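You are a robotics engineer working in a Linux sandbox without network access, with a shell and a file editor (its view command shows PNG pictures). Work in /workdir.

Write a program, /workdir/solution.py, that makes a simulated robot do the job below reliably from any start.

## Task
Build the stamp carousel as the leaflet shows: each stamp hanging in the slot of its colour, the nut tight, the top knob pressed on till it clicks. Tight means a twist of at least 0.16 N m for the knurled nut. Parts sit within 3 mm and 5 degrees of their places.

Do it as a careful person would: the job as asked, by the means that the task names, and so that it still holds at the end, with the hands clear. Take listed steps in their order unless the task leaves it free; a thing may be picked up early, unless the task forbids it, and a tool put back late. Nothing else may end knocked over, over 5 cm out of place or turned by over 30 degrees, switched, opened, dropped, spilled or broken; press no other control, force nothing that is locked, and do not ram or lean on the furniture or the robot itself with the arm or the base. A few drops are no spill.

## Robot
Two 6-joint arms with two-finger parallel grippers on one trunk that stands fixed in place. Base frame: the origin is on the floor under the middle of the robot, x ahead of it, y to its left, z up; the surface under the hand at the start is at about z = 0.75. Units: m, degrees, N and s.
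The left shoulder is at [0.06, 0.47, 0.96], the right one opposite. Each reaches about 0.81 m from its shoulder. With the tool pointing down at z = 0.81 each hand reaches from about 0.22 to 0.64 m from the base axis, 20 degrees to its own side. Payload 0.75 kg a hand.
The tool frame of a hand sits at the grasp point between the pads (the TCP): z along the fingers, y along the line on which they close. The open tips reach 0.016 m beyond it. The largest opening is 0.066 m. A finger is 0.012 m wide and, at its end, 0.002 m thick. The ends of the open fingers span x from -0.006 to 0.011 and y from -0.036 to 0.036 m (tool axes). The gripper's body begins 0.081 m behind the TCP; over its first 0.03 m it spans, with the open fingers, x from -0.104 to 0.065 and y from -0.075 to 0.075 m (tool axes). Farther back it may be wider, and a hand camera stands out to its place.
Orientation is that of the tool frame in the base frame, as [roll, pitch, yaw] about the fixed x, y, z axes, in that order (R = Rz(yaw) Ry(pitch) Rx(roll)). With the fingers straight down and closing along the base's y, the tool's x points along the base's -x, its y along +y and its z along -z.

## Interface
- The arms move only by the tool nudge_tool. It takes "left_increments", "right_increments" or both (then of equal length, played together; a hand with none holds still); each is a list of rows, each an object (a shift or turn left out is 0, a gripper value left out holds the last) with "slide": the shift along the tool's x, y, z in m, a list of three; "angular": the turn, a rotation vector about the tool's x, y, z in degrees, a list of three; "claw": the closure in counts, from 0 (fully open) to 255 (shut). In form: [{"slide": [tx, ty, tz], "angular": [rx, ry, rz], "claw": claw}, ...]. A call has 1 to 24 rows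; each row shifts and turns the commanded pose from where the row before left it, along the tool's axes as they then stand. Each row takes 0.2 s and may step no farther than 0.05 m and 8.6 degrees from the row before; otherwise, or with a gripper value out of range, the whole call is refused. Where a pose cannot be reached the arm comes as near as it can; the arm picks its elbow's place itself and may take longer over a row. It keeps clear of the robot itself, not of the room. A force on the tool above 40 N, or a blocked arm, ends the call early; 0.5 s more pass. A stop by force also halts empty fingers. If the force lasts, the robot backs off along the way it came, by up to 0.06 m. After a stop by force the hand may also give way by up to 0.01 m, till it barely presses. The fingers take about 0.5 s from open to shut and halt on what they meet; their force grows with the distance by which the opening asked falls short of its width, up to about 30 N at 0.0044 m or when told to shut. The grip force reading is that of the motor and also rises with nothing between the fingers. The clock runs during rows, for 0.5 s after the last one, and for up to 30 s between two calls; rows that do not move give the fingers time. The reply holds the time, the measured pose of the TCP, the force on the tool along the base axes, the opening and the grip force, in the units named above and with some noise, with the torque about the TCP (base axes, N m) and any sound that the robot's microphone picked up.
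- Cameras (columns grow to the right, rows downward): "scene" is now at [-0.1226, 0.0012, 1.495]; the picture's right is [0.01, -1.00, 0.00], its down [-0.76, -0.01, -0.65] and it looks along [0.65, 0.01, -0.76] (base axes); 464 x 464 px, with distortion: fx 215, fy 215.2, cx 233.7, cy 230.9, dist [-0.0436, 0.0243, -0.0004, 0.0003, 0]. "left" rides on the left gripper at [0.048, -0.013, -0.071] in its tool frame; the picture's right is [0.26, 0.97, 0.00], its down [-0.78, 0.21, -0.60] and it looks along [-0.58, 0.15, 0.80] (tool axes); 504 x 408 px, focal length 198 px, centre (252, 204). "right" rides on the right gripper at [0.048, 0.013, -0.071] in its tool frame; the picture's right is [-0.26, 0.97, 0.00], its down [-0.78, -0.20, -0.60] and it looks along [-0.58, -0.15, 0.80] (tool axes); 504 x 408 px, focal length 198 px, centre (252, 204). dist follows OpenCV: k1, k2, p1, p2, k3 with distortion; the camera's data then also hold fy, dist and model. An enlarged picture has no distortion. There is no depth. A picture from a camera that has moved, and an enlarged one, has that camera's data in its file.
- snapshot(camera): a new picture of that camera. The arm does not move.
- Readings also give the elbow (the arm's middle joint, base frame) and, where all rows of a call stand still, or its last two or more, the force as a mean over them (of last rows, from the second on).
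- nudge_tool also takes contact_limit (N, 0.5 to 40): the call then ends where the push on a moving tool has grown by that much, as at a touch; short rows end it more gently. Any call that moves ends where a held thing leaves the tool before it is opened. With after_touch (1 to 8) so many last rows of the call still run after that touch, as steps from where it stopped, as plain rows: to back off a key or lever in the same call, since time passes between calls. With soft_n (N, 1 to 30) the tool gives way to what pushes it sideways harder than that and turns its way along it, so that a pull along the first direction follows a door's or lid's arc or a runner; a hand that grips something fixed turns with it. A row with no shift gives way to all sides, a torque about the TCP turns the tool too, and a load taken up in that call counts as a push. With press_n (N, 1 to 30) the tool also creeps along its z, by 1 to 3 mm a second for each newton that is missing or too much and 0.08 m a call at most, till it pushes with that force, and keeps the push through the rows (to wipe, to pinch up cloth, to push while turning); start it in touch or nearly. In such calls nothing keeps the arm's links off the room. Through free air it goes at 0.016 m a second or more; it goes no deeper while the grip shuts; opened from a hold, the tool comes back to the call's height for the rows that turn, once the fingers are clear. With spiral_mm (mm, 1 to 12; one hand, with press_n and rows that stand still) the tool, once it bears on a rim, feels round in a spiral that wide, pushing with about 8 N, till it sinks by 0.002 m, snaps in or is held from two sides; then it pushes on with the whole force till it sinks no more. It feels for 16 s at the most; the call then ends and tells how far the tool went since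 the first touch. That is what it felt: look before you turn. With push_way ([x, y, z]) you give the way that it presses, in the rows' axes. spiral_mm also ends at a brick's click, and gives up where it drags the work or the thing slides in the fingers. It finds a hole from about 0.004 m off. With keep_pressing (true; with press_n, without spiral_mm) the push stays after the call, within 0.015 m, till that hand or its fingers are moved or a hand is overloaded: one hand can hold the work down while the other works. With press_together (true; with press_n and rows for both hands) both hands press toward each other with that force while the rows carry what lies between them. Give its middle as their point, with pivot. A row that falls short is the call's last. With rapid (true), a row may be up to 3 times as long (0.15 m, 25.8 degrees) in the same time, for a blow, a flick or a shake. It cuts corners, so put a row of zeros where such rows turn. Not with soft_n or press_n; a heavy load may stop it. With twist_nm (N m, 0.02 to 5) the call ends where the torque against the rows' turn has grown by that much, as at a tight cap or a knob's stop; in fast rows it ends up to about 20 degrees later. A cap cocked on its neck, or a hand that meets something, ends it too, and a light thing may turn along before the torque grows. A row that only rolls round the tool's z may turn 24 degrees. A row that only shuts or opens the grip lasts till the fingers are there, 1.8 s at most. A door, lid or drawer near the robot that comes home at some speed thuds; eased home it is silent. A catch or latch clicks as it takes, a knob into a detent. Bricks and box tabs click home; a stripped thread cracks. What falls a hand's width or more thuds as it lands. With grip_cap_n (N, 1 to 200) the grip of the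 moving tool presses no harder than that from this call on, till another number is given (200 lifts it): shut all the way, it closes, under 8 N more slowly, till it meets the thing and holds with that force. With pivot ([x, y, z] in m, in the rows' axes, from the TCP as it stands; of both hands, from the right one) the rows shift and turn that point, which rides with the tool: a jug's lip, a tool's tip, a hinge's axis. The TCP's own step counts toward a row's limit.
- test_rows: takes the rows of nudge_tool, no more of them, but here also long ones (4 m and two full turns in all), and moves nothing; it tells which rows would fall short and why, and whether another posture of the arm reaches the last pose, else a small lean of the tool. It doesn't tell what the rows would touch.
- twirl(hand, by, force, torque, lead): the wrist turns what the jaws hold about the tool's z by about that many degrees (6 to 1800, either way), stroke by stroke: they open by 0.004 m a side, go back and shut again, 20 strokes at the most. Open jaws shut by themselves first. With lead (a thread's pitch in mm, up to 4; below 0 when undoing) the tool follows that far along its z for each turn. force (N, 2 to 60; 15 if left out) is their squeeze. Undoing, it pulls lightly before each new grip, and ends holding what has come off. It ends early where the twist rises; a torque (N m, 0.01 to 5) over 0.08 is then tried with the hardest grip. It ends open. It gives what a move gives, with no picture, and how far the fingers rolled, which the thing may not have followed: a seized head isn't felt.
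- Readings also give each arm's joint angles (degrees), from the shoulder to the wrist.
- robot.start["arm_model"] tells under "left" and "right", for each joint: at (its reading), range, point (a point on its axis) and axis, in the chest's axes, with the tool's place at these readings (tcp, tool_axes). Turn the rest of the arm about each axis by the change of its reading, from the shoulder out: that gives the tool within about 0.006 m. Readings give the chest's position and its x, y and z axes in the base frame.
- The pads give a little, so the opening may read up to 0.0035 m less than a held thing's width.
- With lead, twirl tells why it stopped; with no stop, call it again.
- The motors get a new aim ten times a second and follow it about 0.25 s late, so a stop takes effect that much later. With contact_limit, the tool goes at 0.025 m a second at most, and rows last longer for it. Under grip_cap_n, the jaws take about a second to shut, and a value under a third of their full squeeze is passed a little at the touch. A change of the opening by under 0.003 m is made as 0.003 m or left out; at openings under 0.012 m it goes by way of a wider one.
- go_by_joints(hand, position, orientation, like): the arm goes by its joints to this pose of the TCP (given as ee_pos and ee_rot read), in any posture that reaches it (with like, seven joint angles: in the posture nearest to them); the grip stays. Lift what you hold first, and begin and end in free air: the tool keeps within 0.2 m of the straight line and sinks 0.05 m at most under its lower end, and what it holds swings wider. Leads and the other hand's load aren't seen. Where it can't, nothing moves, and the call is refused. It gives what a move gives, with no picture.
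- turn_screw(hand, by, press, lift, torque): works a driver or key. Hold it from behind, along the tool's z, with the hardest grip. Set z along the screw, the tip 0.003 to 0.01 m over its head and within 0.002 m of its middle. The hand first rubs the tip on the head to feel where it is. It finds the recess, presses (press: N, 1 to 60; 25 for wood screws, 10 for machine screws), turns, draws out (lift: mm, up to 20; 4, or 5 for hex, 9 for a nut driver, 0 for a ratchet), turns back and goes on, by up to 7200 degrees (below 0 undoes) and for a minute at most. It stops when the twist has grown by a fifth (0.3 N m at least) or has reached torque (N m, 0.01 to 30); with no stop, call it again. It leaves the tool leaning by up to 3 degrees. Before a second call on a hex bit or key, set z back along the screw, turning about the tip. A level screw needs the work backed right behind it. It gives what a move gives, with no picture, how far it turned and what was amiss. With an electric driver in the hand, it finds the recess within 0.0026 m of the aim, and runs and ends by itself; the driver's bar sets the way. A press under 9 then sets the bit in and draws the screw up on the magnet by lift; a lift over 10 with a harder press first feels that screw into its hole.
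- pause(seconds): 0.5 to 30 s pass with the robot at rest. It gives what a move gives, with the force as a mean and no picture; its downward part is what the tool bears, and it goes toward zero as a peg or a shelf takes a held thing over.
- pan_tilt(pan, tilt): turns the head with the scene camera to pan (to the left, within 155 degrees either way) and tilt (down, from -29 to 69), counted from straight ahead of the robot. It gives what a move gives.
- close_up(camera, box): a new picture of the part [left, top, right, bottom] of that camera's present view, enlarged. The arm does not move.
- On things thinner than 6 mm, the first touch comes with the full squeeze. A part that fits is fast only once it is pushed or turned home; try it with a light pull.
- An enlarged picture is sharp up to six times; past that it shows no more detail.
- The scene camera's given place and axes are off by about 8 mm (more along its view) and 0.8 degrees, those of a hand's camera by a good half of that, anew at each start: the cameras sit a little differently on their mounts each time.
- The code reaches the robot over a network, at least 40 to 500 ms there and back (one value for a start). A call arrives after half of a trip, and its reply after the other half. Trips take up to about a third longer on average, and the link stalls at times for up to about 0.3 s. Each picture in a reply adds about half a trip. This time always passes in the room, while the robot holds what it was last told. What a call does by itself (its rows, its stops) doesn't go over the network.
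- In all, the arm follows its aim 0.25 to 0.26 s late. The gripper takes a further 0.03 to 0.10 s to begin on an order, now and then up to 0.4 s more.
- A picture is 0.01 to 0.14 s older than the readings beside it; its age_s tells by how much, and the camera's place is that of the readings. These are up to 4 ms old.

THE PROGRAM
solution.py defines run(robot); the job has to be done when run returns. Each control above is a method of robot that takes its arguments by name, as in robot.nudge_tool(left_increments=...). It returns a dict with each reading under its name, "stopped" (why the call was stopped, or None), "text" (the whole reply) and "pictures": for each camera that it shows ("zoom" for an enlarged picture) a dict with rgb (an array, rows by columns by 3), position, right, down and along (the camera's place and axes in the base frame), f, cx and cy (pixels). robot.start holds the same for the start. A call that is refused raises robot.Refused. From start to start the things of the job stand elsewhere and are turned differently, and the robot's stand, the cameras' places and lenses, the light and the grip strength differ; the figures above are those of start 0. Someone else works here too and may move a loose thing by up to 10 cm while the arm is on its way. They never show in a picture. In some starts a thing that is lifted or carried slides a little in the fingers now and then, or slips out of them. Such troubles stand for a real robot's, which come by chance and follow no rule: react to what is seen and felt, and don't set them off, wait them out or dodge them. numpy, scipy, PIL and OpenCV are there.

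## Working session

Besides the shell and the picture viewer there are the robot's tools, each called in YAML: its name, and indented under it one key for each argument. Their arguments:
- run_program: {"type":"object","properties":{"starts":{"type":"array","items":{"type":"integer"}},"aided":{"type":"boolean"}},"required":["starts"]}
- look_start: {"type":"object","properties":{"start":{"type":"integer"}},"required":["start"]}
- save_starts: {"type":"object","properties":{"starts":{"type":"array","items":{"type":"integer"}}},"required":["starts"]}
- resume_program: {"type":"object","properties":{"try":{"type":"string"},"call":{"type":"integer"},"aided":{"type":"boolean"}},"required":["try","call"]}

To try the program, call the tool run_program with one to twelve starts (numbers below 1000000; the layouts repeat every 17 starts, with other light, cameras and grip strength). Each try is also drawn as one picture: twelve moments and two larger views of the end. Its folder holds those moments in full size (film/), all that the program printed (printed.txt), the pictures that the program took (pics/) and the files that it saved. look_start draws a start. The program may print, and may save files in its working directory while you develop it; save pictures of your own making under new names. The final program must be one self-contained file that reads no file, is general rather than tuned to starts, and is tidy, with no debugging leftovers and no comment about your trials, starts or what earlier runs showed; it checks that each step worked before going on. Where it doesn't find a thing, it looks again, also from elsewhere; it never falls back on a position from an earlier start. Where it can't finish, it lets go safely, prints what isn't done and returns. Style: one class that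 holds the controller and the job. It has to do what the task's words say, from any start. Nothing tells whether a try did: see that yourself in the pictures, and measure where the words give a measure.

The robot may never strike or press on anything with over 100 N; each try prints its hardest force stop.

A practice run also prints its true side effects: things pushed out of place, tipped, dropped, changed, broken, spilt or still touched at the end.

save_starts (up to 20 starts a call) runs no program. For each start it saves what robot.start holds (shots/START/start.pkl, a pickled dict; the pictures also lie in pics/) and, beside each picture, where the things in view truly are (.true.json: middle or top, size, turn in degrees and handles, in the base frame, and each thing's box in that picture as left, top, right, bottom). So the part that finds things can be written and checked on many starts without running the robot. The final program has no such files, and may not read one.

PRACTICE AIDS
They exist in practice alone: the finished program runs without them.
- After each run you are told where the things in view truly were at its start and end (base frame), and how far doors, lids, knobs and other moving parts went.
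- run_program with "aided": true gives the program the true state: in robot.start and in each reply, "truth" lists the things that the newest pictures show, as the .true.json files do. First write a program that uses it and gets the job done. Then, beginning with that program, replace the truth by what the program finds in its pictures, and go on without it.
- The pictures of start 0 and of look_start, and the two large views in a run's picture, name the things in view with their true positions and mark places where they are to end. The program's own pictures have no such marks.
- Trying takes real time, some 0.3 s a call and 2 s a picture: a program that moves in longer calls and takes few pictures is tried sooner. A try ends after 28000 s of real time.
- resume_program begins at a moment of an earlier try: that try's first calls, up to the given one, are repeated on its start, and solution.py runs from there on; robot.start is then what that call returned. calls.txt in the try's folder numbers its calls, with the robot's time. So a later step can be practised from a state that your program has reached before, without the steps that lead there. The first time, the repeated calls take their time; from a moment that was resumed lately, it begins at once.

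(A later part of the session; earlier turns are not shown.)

run_program:
  starts: [8]
  aided: true

```text
start 8: the program crashed; ended at 1 s after 1 calls; force stops 0; side effects: none; picture: runs/035_start8/film.png
truly, at the start (base frame, m): carousel foot middle [0.461, 0.156, 0.839], turned -88.0 degrees; short sleeve middle [0.291, -0.043, 0.768], turned -158.0 degrees; large slotted disc middle [0.395, 0.504, 0.764], turned -77.0 degrees; knob stamp middle [0.523, 0.048, 0.776], turned -180.0 degrees; knob stamp middle [0.347, 0.005, 0.781], turned -53.0 degrees; knob stamp middle [0.409, -0.106, 0.781], turned 129.0 degrees; knob stamp middle [0.403, 0.059, 0.776], turned 180.0 degrees; knob stamp middle [0.347, -0.163, 0.781], turned 58.0 degrees; knob stamp middle [0.463, 0.005, 0.781], turned 95.0 degrees; long sleeve middle [0.478, -0.303, 0.775], turned -113.0 degrees; small slotted disc middle [0.433, 0.341, 0.764], turned -77.0 degrees; knob stamp middle [0.393, -0.053, 0.781], turned -167.0 degrees; knob stamp middle [0.482, -0.262, 0.781], turned -81.0 degrees; knob stamp middle [0.405, 0.005, 0.781], turned -16.0 degrees; knob stamp middle [0.479, -0.168, 0.781], turned -127.0 degrees; knob stamp middle [0.414, -0.17, 0.781], turned 66.0 degrees
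truly, at the end (base frame, m): carousel foot middle [0.461, 0.156, 0.839], turned -88.0 degrees; short sleeve middle [0.291, -0.043, 0.768], turned -158.0 degrees; large slotted disc middle [0.395, 0.504, 0.764], turned -77.0 degrees; knob stamp middle [0.523, 0.048, 0.776], turned -180.0 degrees; knob stamp middle [0.347, 0.005, 0.781], turned -53.0 degrees; knob stamp middle [0.409, -0.106, 0.781], turned 129.0 degrees; knob stamp middle [0.403, 0.059, 0.776], turned 180.0 degrees; knob stamp middle [0.347, -0.163, 0.781], turned 58.0 degrees; knob stamp middle [0.463, 0.005, 0.781], turned 95.0 degrees; long sleeve middle [0.478, -0.303, 0.775], turned -113.0 degrees; small slotted disc middle [0.433, 0.341, 0.764], turned -77.0 degrees; knob stamp middle [0.393, -0.053, 0.781], turned -167.0 degrees; knob stamp middle [0.482, -0.262, 0.781], turned -81.0 degrees; knob stamp middle [0.405, 0.005, 0.781], turned -16.0 degrees; knob stamp middle [0.479, -0.168, 0.781], turned -127.0 degrees; knob stamp middle [0.414, -0.17, 0.781], turned 66.0 degrees
Traceback (most recent call last):
  File "solution.py", line 2051, in run
    J.travel(arm,J.pose(arm,np.array([.42,.2,.93]),J.bare(0)))
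    ~~~~~~~~^^^^^^^^^^^^^^^^^^^^^^^^^^^^^^^^^^^^^^^^^^^^^^^^^^
  File "solution.py", line 453, in travel
    self.park(self.other(arm))
    ~~~~~~~~~^^^^^^^^^^^^^^^^^
  File "solution.py", line 479, in park
    self.travel(arm, self.pose(arm, spot, self.bare(0)), margin=0.03, parking=True)
    ~~~~~~~~~~~^^^^^^^^^^^^^^^^^^^^^^^^^^^^^^^^^^^^^^^^^^^^^^^^^^^^^^^^^^^^^^^^^^^^
  File "solution.py", line 473, in travel
    self.follow(arm, poses[:-1])
    ~~~~~~~~~~~^^^^^^^^^^^^^^^^^
  File "solution.py", line 348, in follow
    self.send(arm, commands, rest, **options)
    ~~~~~~~~~^^^^^^^^^^^^^^^^^^^^^^^^^^^^^^^^
  File "solution.py", line 313, in send
    position, rotation = arm.command
    ^^^^^^^^^^^^^^^^^^
TypeError: cannot unpack non-iterable NoneType object
```

```bash
cd /workdir; ls; ls dev dev/src; wc -l dev/src/*; cat dev/src/00_head* dev/src/10_kin* dev/src/20_motion*
```

```text
dev
pics
runs
shots
solution.py
start0
dev:
L.sh
an1.py
an2.py
an3.py
an4.py
an5.py
an6.py
an7.py
an8.py
an9.py
build.py
cal.pkl
cal2.pkl
cal3.pkl
core.py
dims.py
e1.py
e10.py
e11.py
e12.py
e2.py
e3.py
e4.py
e5.py
e6.py
e7.py
e8.py
e9.py
ed.py
fric.pkl
fric2.pkl
harness.py
holds.pkl
kin.py
lib0.py
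m.py
mont.py
off.py
p1.py
p10.py
p11.py
p12.py
p2.py
p3.py
p4.py
p5.py
p6.py
p7.py
p8.py
p9.py
plot.py
poses.pkl
prof.py
rp.py
small.pkl
src
src_bak1
src_bak2
surveys.pkl
t1.py
t10.py
t11.py
t12.py
t13.py
t14.py
t15.py
t15b.py
t16.py
t17.py
t18.py
t19.py
t2.py
t20.py
t21.py
t22.py
t23.py
t24.py
t25.py
t26.py
t27.py
t28.py
t29.py
t3.py
t30.py
t31.py
t32.py
t33.py
t34.py
t35.py
t36.py
t37.py
t38.py
t39.py
t4.py
t40.py
t41.py
t42.py
t43.py
t44.py
t45.py
t46.py
t47.py
t48.py
t49.py
t5.py
t50.py
t51.py
t52.py
t6.py
t7.py
t8.py
t9.py
tips.pkl
tips2.pkl
topdown.py
trays.pkl
turns.pkl
vis0.py

dev/src:
00_head.py
10_kin.py
20_motion.py
30_vision.py
40_calib.py
50_survey.py
60_handle.py
70_job.py
   114 dev/src/00_head.py
    98 dev/src/10_kin.py
   270 dev/src/20_motion.py
   362 dev/src/30_vision.py
    92 dev/src/40_calib.py
   296 dev/src/50_survey.py
   278 dev/src/60_handle.py
   421 dev/src/70_job.py
  1931 total
"""Builds the stamp carousel with two soft arms, guided by their cameras.

The cameras and arms are calibrated against the parts first. Every part is then
found by fitting its outline to the pictures, picked up, checked in the hand,
put in its place and checked there.
"""
from itertools import product
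from types import SimpleNamespace as Record

import cv2
import numpy as np
from scipy.optimize import linear_sum_assignment
from scipy.spatial.transform import Rotation

MM = 1e-3
DEG = np.pi / 180
UP = np.array([0.0, 0.0, 1.0])


class StampCarousel:
    """The controller of the robot and the job."""

    DESK = 0.750
    TRAY = 0.755
    RIM = 0.765
    ABOVE_PARTS = 0.805
    ABOVE_CLUTTER = 0.845
    OPENING = 0.066
    PLAY = 0.014
    EASY_TILT = 28
    HAND = 0.2
    STRETCH = 0.58
    FOLDED = 0.21
    STRAIGHT_ELBOW = 24 * DEG
    STRAIGHT_WRIST = 28 * DEG
    STIFFNESS = np.array([43, 265, 227, 10, 37, 10])
    # Round parts in mm: the convex bodies that they are turned from, and circles on these, all as (radius, height).
    CAP = [(11, -17.8), (11, -2.1), (10.7, -1.05), (9.95, -0.3), (8.9, 0)]
    HUB = [(15, 6), (15, 19.6)]
    PARTS = {
        "stamp": ([[(12.6, 0), (14, 2), (14, 10.4), (13.6, 11.4), (12.8, 11.9)], [(4.25, 16), (4.25, 34)],
                   [(radius, height + 52) for radius, height in CAP]], [(5.3, 52)]),
        "cap": ([CAP], [(6.5, 0)]),
        "dot": ([], [(7, 0)]),
        "short sleeve": ([[(9, 0), (9, 36)]], [(4.6, 36), (4.6, 0)]),
        "long sleeve": ([[(9, 0), (9, 50)]], [(4.6, 50), (4.6, 0)]),
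        "washer": ([[(12, 0), (12, 8.6)]], [(4.6, 8.6)]),
        "nut": ([[(14.8, 4), (14.8, 14)], [(7, 0), (7, 4)]], [(4.5, 13.8), (4.3, 0)]),
        "knob": ([[(8, 0), (12, 4), (13, 15), (11, 22), (5.8, 25.4), (0.5, 26)]], [(4.3, 0)]),
        "foot": ([[(61, 0), (61, 7.5)], [(4, 18), (4, 177.7)]], []),
        "post": ([[(3.9, -14), (3.9, -1.2), (2.9, 0)]], [(2.9, 0)]),
        "large disc": ([HUB], [(4.5, 19.6)]),
        "small disc": ([HUB], [(4.5, 19.6)]),
        "large disc rim": ([HUB], [(4.5, 19.6), (75, 6)]),
        "small disc rim": ([HUB], [(4.5, 19.6), (60, 6)]),
    }
    # The circle (radius, height) on which a part shows its colour.
    PAINT = {"stamp": (8.3, 52), "cap": (8.3, 0), "dot": (3.5, 0), "short sleeve": (7, 36), "long sleeve": (7, 50),
             "washer": (8.3, 8.6), "nut": (10, 14), "knob": (8, 23)}
    # A usual reading of the white of a stamp's label, and colours in per cent of it.
    WHITE = np.array([190, 188, 180])
    COLOURS = {
        "red": (70, 25, 23), "orange": (91, 55, 28), "yellow": (93, 81, 26), "green": (29, 53, 31),
        "blue": (24, 36, 69), "purple": (45, 32, 62), "pink": (88, 58, 71), "teal": (23, 56, 58),
        "white": (92, 92, 92), "brown": (42, 30, 24), "gray": (53, 55, 57), "black": (22, 22, 23),
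        "short sleeve": (65, 66, 70), "long sleeve": (65, 66, 70), "washer": (100, 100, 100),
        "nut": (58, 46, 20), "knob": (22, 22, 24),
    }
    # The width at which a part is held and how far the fingertips go below its top, in mm.
    GRIPS = {"stamp": (22, 14), "short sleeve": (18, 16), "long sleeve": (18, 18), "washer": (24, 6.5),
             "nut": (29.5, 9.5), "knob": (26, 19), "large disc": (30, 11.5), "small disc": (30, 11.5)}
    # Leans in degrees at which a part that is not upright comes to rest.
    FALLEN = {"stamp": (94, 180), "short sleeve": (90,), "long sleeve": (90,), "nut": (180,), "knob": (90, 150)}
    REVERSIBLE = ("short sleeve", "long sleeve", "washer")
    STACK = ("short sleeve", "large disc", "long sleeve", "small disc", "washer", "nut", "knob")
    # Radii in mm of a disc's rim, of the seats in its slots and of the ring of dots, the dots' own
    # radius, and the slots' colours, anticlockwise from above.
    DISCS = {
        "large disc": Record(rim=75, seat=60, ring=39.5, dot=7.4,
                             colours=("red", "orange", "yellow", "green", "blue", "purple")),
        "small disc": Record(rim=60, seat=45, ring=26, dot=6.5,
                             colours=("pink", "teal", "white", "brown", "gray", "black")),
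    }
    PITCH = 1.25
    THREAD = 10
    TIGHT = 0.2
    LIFT = 5.5 * MM
    TIPS = 18.5
    DOME = 18
    PLATE = 6
    SHOULDER = 34
    SLOT = 5.2
    # A finger as half spaces (normal in the tool's axes, bound in mm), y counted from its inner face.
    FINGER = np.array([(0, -1, 0, -0.3), (0, 0, 1, 18.5), (1, 0, 0.36, 16), (-1, 0, 0.36, 12), (0, 1, 0.27, 8),
                       (0, 0, -1, 55)])

    def __init__(self, robot):
        self.robot = robot
        self.troubles = (RuntimeError, ValueError, LookupError, cv2.error, robot.Refused)
        self.state = robot.start
        self.things = {}
        self.studied = []
        self.shapes = {kind: self.make_shape(kind) for kind in self.PARTS}
        self.head = Record(name="scene", errors=np.zeros(6),
                           spread=np.r_[[10 * MM] * 3, [1 * DEG] * 3])
        self.head.lens = self.make_view(self.head, robot.start["pictures"]["scene"])
        self.arms = [self.make_arm(name) for name in ("left", "right")]
        self.left, self.right = self.arms
        self.survey = []
        self.failed_grasps = []
        self.clicked = False
        self.stock = None
        self.back = 0.5
        self.done = 0

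    # ------------------------------------------------------------------ kinematics

    @staticmethod
    def spin(vector):
        return cv2.Rodrigues(np.asarray(vector, float))[0]

    @staticmethod
    def angle_of(matrix):
        return cv2.Rodrigues(np.ascontiguousarray(matrix))[0].ravel()

    @staticmethod
    def unit(vectors):
        return vectors / np.maximum(np.linalg.norm(vectors, axis=-1, keepdims=True), 1e-12)

    @staticmethod
    def frame(columns):
        u, _, vt = np.linalg.svd(np.array(columns, float).T)
        return u @ vt

    @staticmethod
    def cross(a, b):
        first, second = [1, 2, 0], [2, 0, 1]
        return a[..., first] * b[..., second] - a[..., second] * b[..., first]

    def make_arm(self, name):
        start = self.robot.start
        model, chest = start["arm_model"][name], np.array(start["chest position"])
        joints = [0, 1, 3, 4, 5, 6]
        arm = Record(
            name=name, joints=joints, held=None, command=None,
            zero=np.radians(model["at"])[joints], limits=np.radians(model["range"])[joints],
            points=np.array(model["point"])[joints] + chest, axes=self.unit(np.array(model["axis"])[joints]),
            tcp=np.array(model["tcp"]) + chest, tool=self.frame(model["tool_axes"]),
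            # Joint offsets, bending of three joints under their load, shift and turn of the camera.
            errors=np.zeros(15),
            spread=np.r_[[2 * DEG] * 6, [0.1 * DEG, 0.2 * DEG, 1 * DEG], [4 * MM] * 3, [0.5 * DEG] * 3])
        arm.shoulder = arm.points[1]
        self.read(arm)
        position, rotation = self.reading(arm)
        picture = start["pictures"][name]
        arm.mount = (rotation.T @ (picture["position"] - position),
                     rotation.T @ self.frame([picture[key] for key in ("right", "down", "along")]))
        arm.lens = self.make_view(arm, picture)
        return arm

    def chain(self, arm, q):
        """The tool's pose at these joint angles, with each joint's axis and a point on it."""
        rotation, shift = np.eye(3), np.zeros(3)
        axes, points = np.empty((6, 3)), np.empty((6, 3))
        for j in range(6):
            axes[j], points[j] = rotation @ arm.axes[j], rotation @ arm.points[j] + shift
            rotation = rotation @ self.spin(arm.axes[j] * (q[j] - arm.zero[j]))
            shift = points[j] - rotation @ arm.points[j]
        return rotation @ arm.tcp + shift, rotation @ arm.tool, axes, points

    def jacobian(self, point, axes, points):
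        return np.vstack([self.cross(axes, point - points).T, axes.T])

    def load(self, arm, q):
        """The torque of the arm's weight on each joint, in N m."""
        _, rotation, axes, points = self.chain(arm, q)
        weights = np.array([7.85, 7.36, 8.34])
        centres = np.array([0.3 * points[1] + 0.7 * points[2], (points[2] + points[4]) / 2,
                            points[4] + 0.08 * rotation[:, 2]])
        torque = np.zeros(6)
        for first, j in enumerate((1, 2, 4)):
            lever = weights[first:] @ (centres[first:] - points[j])
            torque[j] = lever[0] * axes[j, 1] - lever[1] * axes[j, 0]
        return torque

    def bend(self, arm, q):
        """How far each link truly lies from its motor's reading."""
        offset = arm.errors[:6].copy()
        offset[[1, 2, 4]] += arm.errors[6:9] * self.load(arm, q)[[1, 2, 4]]
        return offset

    def tool(self, arm, q=None):
        """The calibrated pose of the tool."""
        q = arm.q if q is None else q
        return self.chain(arm, q + self.bend(arm, q))[:2]

    def reading(self, arm):
        return (np.array(self.state[arm.name + "_ee_pos"]),
                Rotation.from_euler("xyz", self.state[arm.name + "_ee_rot"], degrees=True).as_matrix())

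    def joints_at(self, arm, position, rotation, near):
        """Joint angles close to near that match a pose of the readings."""
        now, turned, axes, points = self.chain(arm, near)
        weight = np.repeat([1 / (0.1 * MM), 1 / (0.04 * DEG)], 3)
        system = self.jacobian(now, axes, points) * weight[:, None]
        miss = np.r_[position - now, self.angle_of(rotation @ turned.T)] * weight
        return near + np.linalg.solve(system.T @ system + np.eye(6) / (0.15 * DEG) ** 2, system.T @ miss)

    def read(self, arm):
        coarse = np.radians(self.state[arm.name + "_joint angles"])[arm.joints]
        arm.q = self.joints_at(arm, *self.reading(arm), coarse)
        arm.width = self.state[arm.name + "_width"]

    # ------------------------------------------------------------------ motion

    def call(self, control, **arguments):
        self.state = getattr(self.robot, control)(**arguments)
        self.clicked |= any(sound in str(self.state.get("heard")) for sound in ("snap", "click"))
        for arm in self.arms:
            self.read(arm)
            if arm.held:
                position, rotation = self.tool(arm)
                arm.held.thing.position = position + rotation @ arm.held.point
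                arm.held.thing.rotation = rotation @ arm.held.rotation
        return self.state

    @staticmethod
    def bare(tilt, reach=0.0):
        """The hold of an empty hand: a point on the tool's axis, and up in the tool's axes at this tilt."""
        return Record(point=np.array([0, 0, reach]), up=-np.array([np.sin(tilt * DEG), 0, np.cos(tilt * DEG)]))

    def pose(self, arm, point, hold, turn=0.0):
        """The pose that has the hold upright at the point, the tool facing away from the shoulder but for turn."""
        side = self.unit(np.array([0, 1.0, 0]) - hold.up[1] * hold.up)
        bearing = np.arctan2(*(point - arm.shoulder)[1::-1]) + turn * DEG
        rotation = self.spin(UP * bearing) @ np.array([self.cross(side, hold.up), side, hold.up])
        return Record(point=np.array(point, float), rotation=rotation, local=hold.point)

    def stretch(self, arm, pose):
        """How far the wrist is from the shoulder in this pose."""
        return np.linalg.norm(pose.point - pose.rotation @ (pose.local + UP * self.HAND) - arm.shoulder)

    def within_reach(self, arm, pose, slack=8 * MM):
        """The pose, drawn toward the shoulder as far as is needed to reach it."""
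        wrist = pose.point - pose.rotation @ (pose.local + UP * self.HAND) - arm.shoulder
        beyond = np.hypot(*wrist[:2]) - np.sqrt(max((self.STRETCH + slack - 1e-6) ** 2 - wrist[2] ** 2, 0))
        return Record(point=pose.point - max(beyond, 0) * self.unit(wrist * [1, 1, 0]),
                      rotation=pose.rotation, local=pose.local)

    def solve(self, arm, pose, q):
        """Joint readings for a pose. Its turn about the vertical gives way to keep the forearm's roll small."""
        weight = 1 / np.array([0.1 * MM] * 3 + [0.1 * DEG, 0.1 * DEG, 8 * DEG])
        roll = np.eye(6)[3] / (20 * DEG) ** 2
        for _ in range(15):
            true = q + self.bend(arm, q)
            position, rotation, axes, points = self.chain(arm, true)
            point = position + rotation @ pose.local
            lean = self.cross(rotation @ pose.rotation[2], UP)
            miss = np.r_[pose.point - point, lean[:2], self.angle_of(pose.rotation @ rotation.T)[2]] * weight
            system = self.jacobian(point, axes, points) * weight[:, None]
            step = np.linalg.solve(system.T @ system + np.diag(roll + 1), system.T @ miss - roll * true)
            q = np.clip(q + step * min(1, 0.3 / np.abs(step).max()), *arm.limits.T)
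            q[2] = max(q[2], self.STRAIGHT_ELBOW)
            if np.abs(step).max() < 0.03 * DEG:
                break
        return q

    def comfortable(self, arm, pose):
        """Whether the arm reaches the pose with neither its elbow nor its wrist close to straight."""
        if self.stretch(arm, pose) > self.STRETCH:
            return False
        bearing = np.arctan2(*(pose.point - arm.shoulder)[1::-1])
        q = self.solve(arm, pose, np.radians([0, 20, 90, 0, 70, 0]) + np.eye(6)[0] * self.heading(arm, bearing))
        inside = np.all(np.abs(q - arm.limits.mean(axis=1)) < np.ptp(arm.limits, axis=1) / 2 - 3 * DEG)
        return inside and q[4] > self.STRAIGHT_WRIST and abs(q[3]) < 55 * DEG and q[1] > -50 * DEG

    def heading(self, arm, bearing):
        """The first joint's reading that points the arm this way."""
        return arm.zero[0] + (bearing - np.arctan2(*(arm.tcp - arm.shoulder)[1::-1])) * np.sign(arm.axes[0, 2])

    def present(self, arm, local):
        position, rotation = self.tool(arm)
        return Record(point=position + rotation @ local, rotation=rotation, local=local)

    def between(self, arm, first, last, pace):
        """Poses from after the first to the last, at most pace apart, on an arc about the shoulder."""
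        ends, turns = [], []
        for pose in (first, last):
            x, y, z = pose.point - arm.shoulder
            ends.append(np.array([np.arctan2(y, x), np.hypot(x, y), z]))
            turns.append(self.spin(-UP * ends[-1][0]) @ pose.rotation)
        swing = self.angle_of(turns[1] @ turns[0].T)
        count = int(max(np.linalg.norm(last.point - first.point) / pace,
                        (np.linalg.norm(swing) + abs(ends[1][0] - ends[0][0])) / (pace * 200 * DEG))) + 1
        poses = []
        for share in np.arange(1, count + 1) / count:
            bearing, radius, z = ends[0] + share * (ends[1] - ends[0])
            poses.append(self.within_reach(arm, Record(
                point=arm.shoulder + [radius * np.cos(bearing), radius * np.sin(bearing), z],
                rotation=self.spin(UP * bearing) @ self.spin(share * swing) @ turns[0], local=last.local)))
        return poses

    def lead(self, arm, q, way):
        """The command that brings the joints to q against their sag and, going this way, their friction."""
        load = self.load(arm, q)
        sag = np.array([0, -0.12 - 0.17 * load[1], -0.1 * load[2], 0, -0.35 * load[4], 0])
        friction = np.array([0.11, 0.5 + 0.087 * abs(load[1]), 0.38, 0.1, 0.15, 0.1])
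        return q + (sag + friction * way) * DEG

    def send(self, arm, commands, rest=2, **options):
        """Plays joint commands as rows, rounded as the robot rounds them so that its commanded pose stays known."""
        rows, ends = [], []
        position, rotation = arm.command
        for q in commands:
            goal, turned = self.chain(arm, q)[:2]
            count = int(max(np.linalg.norm(goal - position) / 0.048,
                            np.linalg.norm(self.angle_of(rotation.T @ turned)) / (8.3 * DEG))) + 1
            for left in range(count, 0, -1):
                slide = np.round(rotation.T @ (goal - position) / left, 4)
                angular = np.round(self.angle_of(rotation.T @ turned) / DEG / left, 2)
                rows.append({"slide": slide.tolist(), "angular": angular.tolist()})
                position, rotation = position + rotation @ slide, rotation @ self.spin(angular * DEG)
                ends.append((position, rotation))
        rows += [{"slide": [0, 0, 0]}] * rest
        ends += [(position, rotation)] * rest
        for first in range(0, len(rows), 24):
            reply = self.call("nudge_tool", **{arm.name + "_increments": rows[first:first + 24]}, **options)
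            arm.command = ends[:first + 24][-1]
            if reply["stopped"] or "out of reach" in reply["text"]:
                self.anchor(arm)
                raise RuntimeError(f"the {arm.name} arm stopped: {reply['stopped'] or 'out of reach'}")

    def follow(self, arm, poses, rest=2, push=0.0, **options):
        """Moves through the poses, taking up each joint's friction as it changes its way and pushing down with push N."""
        q, held_at, commands = arm.q, arm.q, []
        for pose in poses:
            pose = self.within_reach(arm, pose, 0.012)
            q = self.solve(arm, pose, q)
            position, rotation = self.tool(arm, q)
            if np.linalg.norm(position + rotation @ pose.local - pose.point) > 8 * MM:
                raise RuntimeError(f"the {arm.name} arm cannot take a pose")
            way = np.clip((q - held_at) / (0.05 * DEG), -1, 1)
            give = -push * self.jacobian(pose.point, *self.chain(arm, q + self.bend(arm, q))[2:])[2] / self.STIFFNESS
            if not commands and len(poses) > 1:
                commands.append(self.lead(arm, arm.q, 0.9 * way) + give)
            held_at = np.where(np.abs(way) == 1, q, held_at)
            commands.append(self.lead(arm, q, way) + give)
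        self.send(arm, commands, rest, **options)

    def miss(self, arm, pose):
        return pose.point - self.present(arm, pose.local).point

    def settle(self, arm, pose, tolerance):
        """Corrects the pose until it is met within the tolerance, in mm sideways and in height."""
        extra = np.zeros(3)
        for _ in range(6):
            miss = self.miss(arm, pose)
            if np.hypot(*miss[:2]) < tolerance[0] * MM and abs(miss[2]) < tolerance[1] * MM:
                return
            if np.linalg.norm(miss) > 9 * MM:
                raise RuntimeError(f"the {arm.name} arm does not get to its place")
            extra = 0.7 * extra + 0.4 * np.clip(miss, -3 * MM, 3 * MM)
            self.follow(arm, [self.shifted(pose, share * (extra + miss) - miss) for share in (0.3, 0.6, 0.85, 1)])

    def move(self, arm, pose, pace=0.008, tolerance=None, **options):
        """Goes straight to a pose nearby, pace metres a row."""
        self.follow(arm, self.between(arm, self.present(arm, pose.local), pose, pace), **options)
        if tolerance:
            self.settle(arm, pose, tolerance)

    @staticmethod
    def shifted(pose, shift):
        return Record(point=pose.point + shift, rotation=pose.rotation, local=pose.local)

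    def anchor(self, arm):
        """Gives the arm a known commanded pose where it stands."""
        for q in (self.lead(arm, arm.q, 0), arm.q):
            position, rotation = self.chain(arm, q)[:2]
            position, angles = position.round(4), Rotation.from_matrix(rotation).as_euler("xyz", degrees=True).round(1)
            arm.command = position, Rotation.from_euler("xyz", angles, degrees=True).as_matrix()
            try:
                self.call("go_by_joints", hand=arm.name, position=position.tolist(), orientation=angles.tolist(),
                          like=np.degrees(np.insert(q, 2, 0)).tolist())
                return
            except self.robot.Refused:
                continue

    def open_to(self, arm, width):
        """Sets the opening of the fingers; 0 shuts them with their full force."""
        claw = 255 if width == 0 else int(np.clip(252 * (1 - width / self.OPENING), 0, 252))
        reply = self.call("nudge_tool", **{arm.name + "_increments": [{"claw": claw}, {"claw": claw}]})
        if reply["stopped"]:
            self.anchor(arm)

    # ------------------------------------------------------------------ keeping clear

    def hull(self, arm, width):
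        """Points on the gripper, in the tool's axes."""
        x, y, z = arm.mount[0] + arm.errors[-6:-3]
        boxes = [((-27, 30), (-75, 75), (-115, -81)), ((-25, 25), (-30, 30), (-165, -115)),
                 ((-104, -55), (-22, 22), (-142, -100)), ((-55, -25), (-15, 15), (-135, -108)),
                 ((x / MM - 10, x / MM + 19), (y / MM - 13, y / MM + 13), (z / MM - 25, z / MM + 7))]
        for side in (-1, 1):
            for level in (self.TIPS, 8, 0, -10, -20, -30, -40, -50, -65):
                depth = max(level, -50)
                boxes.append(((-11.5 + 0.36 * depth, 15.5 - 0.36 * depth),
                              sorted(side * (width / 2 / MM + np.array([0, 7 - 0.27 * depth]))), (level, level)))
        points = [np.stack(np.meshgrid(*(np.linspace(low, high, int((high - low + 13) / 14) + 1) for low, high in box)),
                           axis=-1).reshape(-1, 3) for box in boxes]
        return np.vstack(points) * MM

    def obstacles(self, skip=()):
        """Upright cylinders (x, y, radius, top) around all parts that no hand holds."""
        cylinders = [np.zeros(4)]
        for name, thing in self.things.items():
            if name not in skip and thing.place not in ("hand", "lost"):
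                axis = thing.rotation[:, 2]
                lean = np.hypot(*axis[:2])
                for radius, bottom, top in self.shapes[thing.kind].bulk:
                    middle, half = thing.position + axis * (bottom + top) / 2, (top - bottom) / 2
                    cylinders.append([*middle[:2], radius + half * lean, middle[2] + half * abs(axis[2]) + radius * lean])
        return np.array(cylinders)

    def clearance(self, poses, points, cylinders, floor=0.0):
        """The least distance between points of the tool, in any of these poses, and the cylinders or the floor.

        The gripper's housing also has to clear whatever stands behind the trays.
        """
        least, housing = 1.0, points[:, 2] < -0.098
        for pose in poses:
            world = pose.point + (points - pose.local) @ pose.rotation.T
            near = cylinders[np.hypot(*(cylinders[:, :2] - pose.point[:2]).T) < cylinders[:, 2] + 0.3]
            aside = np.hypot(world[:, :1] - near[:, 0], world[:, 1:2] - near[:, 1]) - near[:, 2]
            above = world[:, 2:] - near[:, 3]
            gaps = np.hypot(np.maximum(aside, 0), np.maximum(above, 0)) + np.minimum(np.maximum(aside, above), 0)
            clutter = np.maximum(self.back - world[housing, 0], world[housing, 2] - self.ABOVE_CLUTTER)
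            least = min(least, gaps.min(initial=1.0), world[:, 2].min() - floor, clutter.min(initial=1.0))
        return least

    def skin(self, kind):
        """Points on the top and bottom faces of the cylinders around a part, in its own axes."""
        return np.vstack([self.circle(radius, height, 8 * MM)[0] for outer, *heights in self.shapes[kind].bulk
                          for radius in np.arange(outer, 0, -10 * MM) for height in heights])

    def carried(self, arm):
        """Points on the gripper and on what it holds."""
        points, held = self.hull(arm, arm.width), arm.held
        return np.vstack([points, held.point + self.skin(held.thing.kind) @ held.rotation.T]) if held else points

    def travel(self, arm, goal, margin=0.014, parking=False):
        """Goes to a pose anywhere: up, across and down, no higher than is needed to keep clear of the parts."""
        if not parking:
            self.park(self.other(arm))
        start = self.present(arm, goal.local)
        points, cylinders = self.carried(arm), self.obstacles()
        ends = min(self.clearance([start, goal], points, cylinders) - 2 * MM, margin)
        best = None
        for height in np.arange(max(start.point[2], goal.point[2]), 1.15, 0.015).tolist() or [1.15]:
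            tops = [self.within_reach(arm, Record(point=np.r_[pose.point[:2], height], rotation=pose.rotation,
                                                  local=goal.local)) for pose in (start, goal)]
            across = self.between(arm, *tops, 0.012)
            room = min(self.clearance(across, points, cylinders, self.ABOVE_PARTS) - margin,
                       self.clearance(self.between(arm, tops[1], goal, 0.012), points, cylinders) - ends)
            if best is None or room > best[0] + MM:
                best = room, tops
            if room >= 0:
                break
        first, second = best[1]
        poses = []
        for origin, target, pace in ((start, first, 0.022), (first, second, 0.032), (second, goal, 0.02)):
            if np.linalg.norm(target.point - origin.point) > MM or target is second:
                poses += self.between(arm, origin, target, pace) + [target]
        self.follow(arm, poses[:-1])

    def park(self, arm):
        """Moves the hand beside its shoulder, out of the way of the other hand and of the scene camera."""
        spot = arm.shoulder + [0.24, 0.1 * arm.shoulder[1], 0.06]
        if np.linalg.norm(self.tool(arm)[0] - spot) > 0.03:
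            self.travel(arm, self.pose(arm, spot, self.bare(0)), margin=0.03, parking=True)

    def other(self, arm):
        return self.right if arm is self.left else self.left
```

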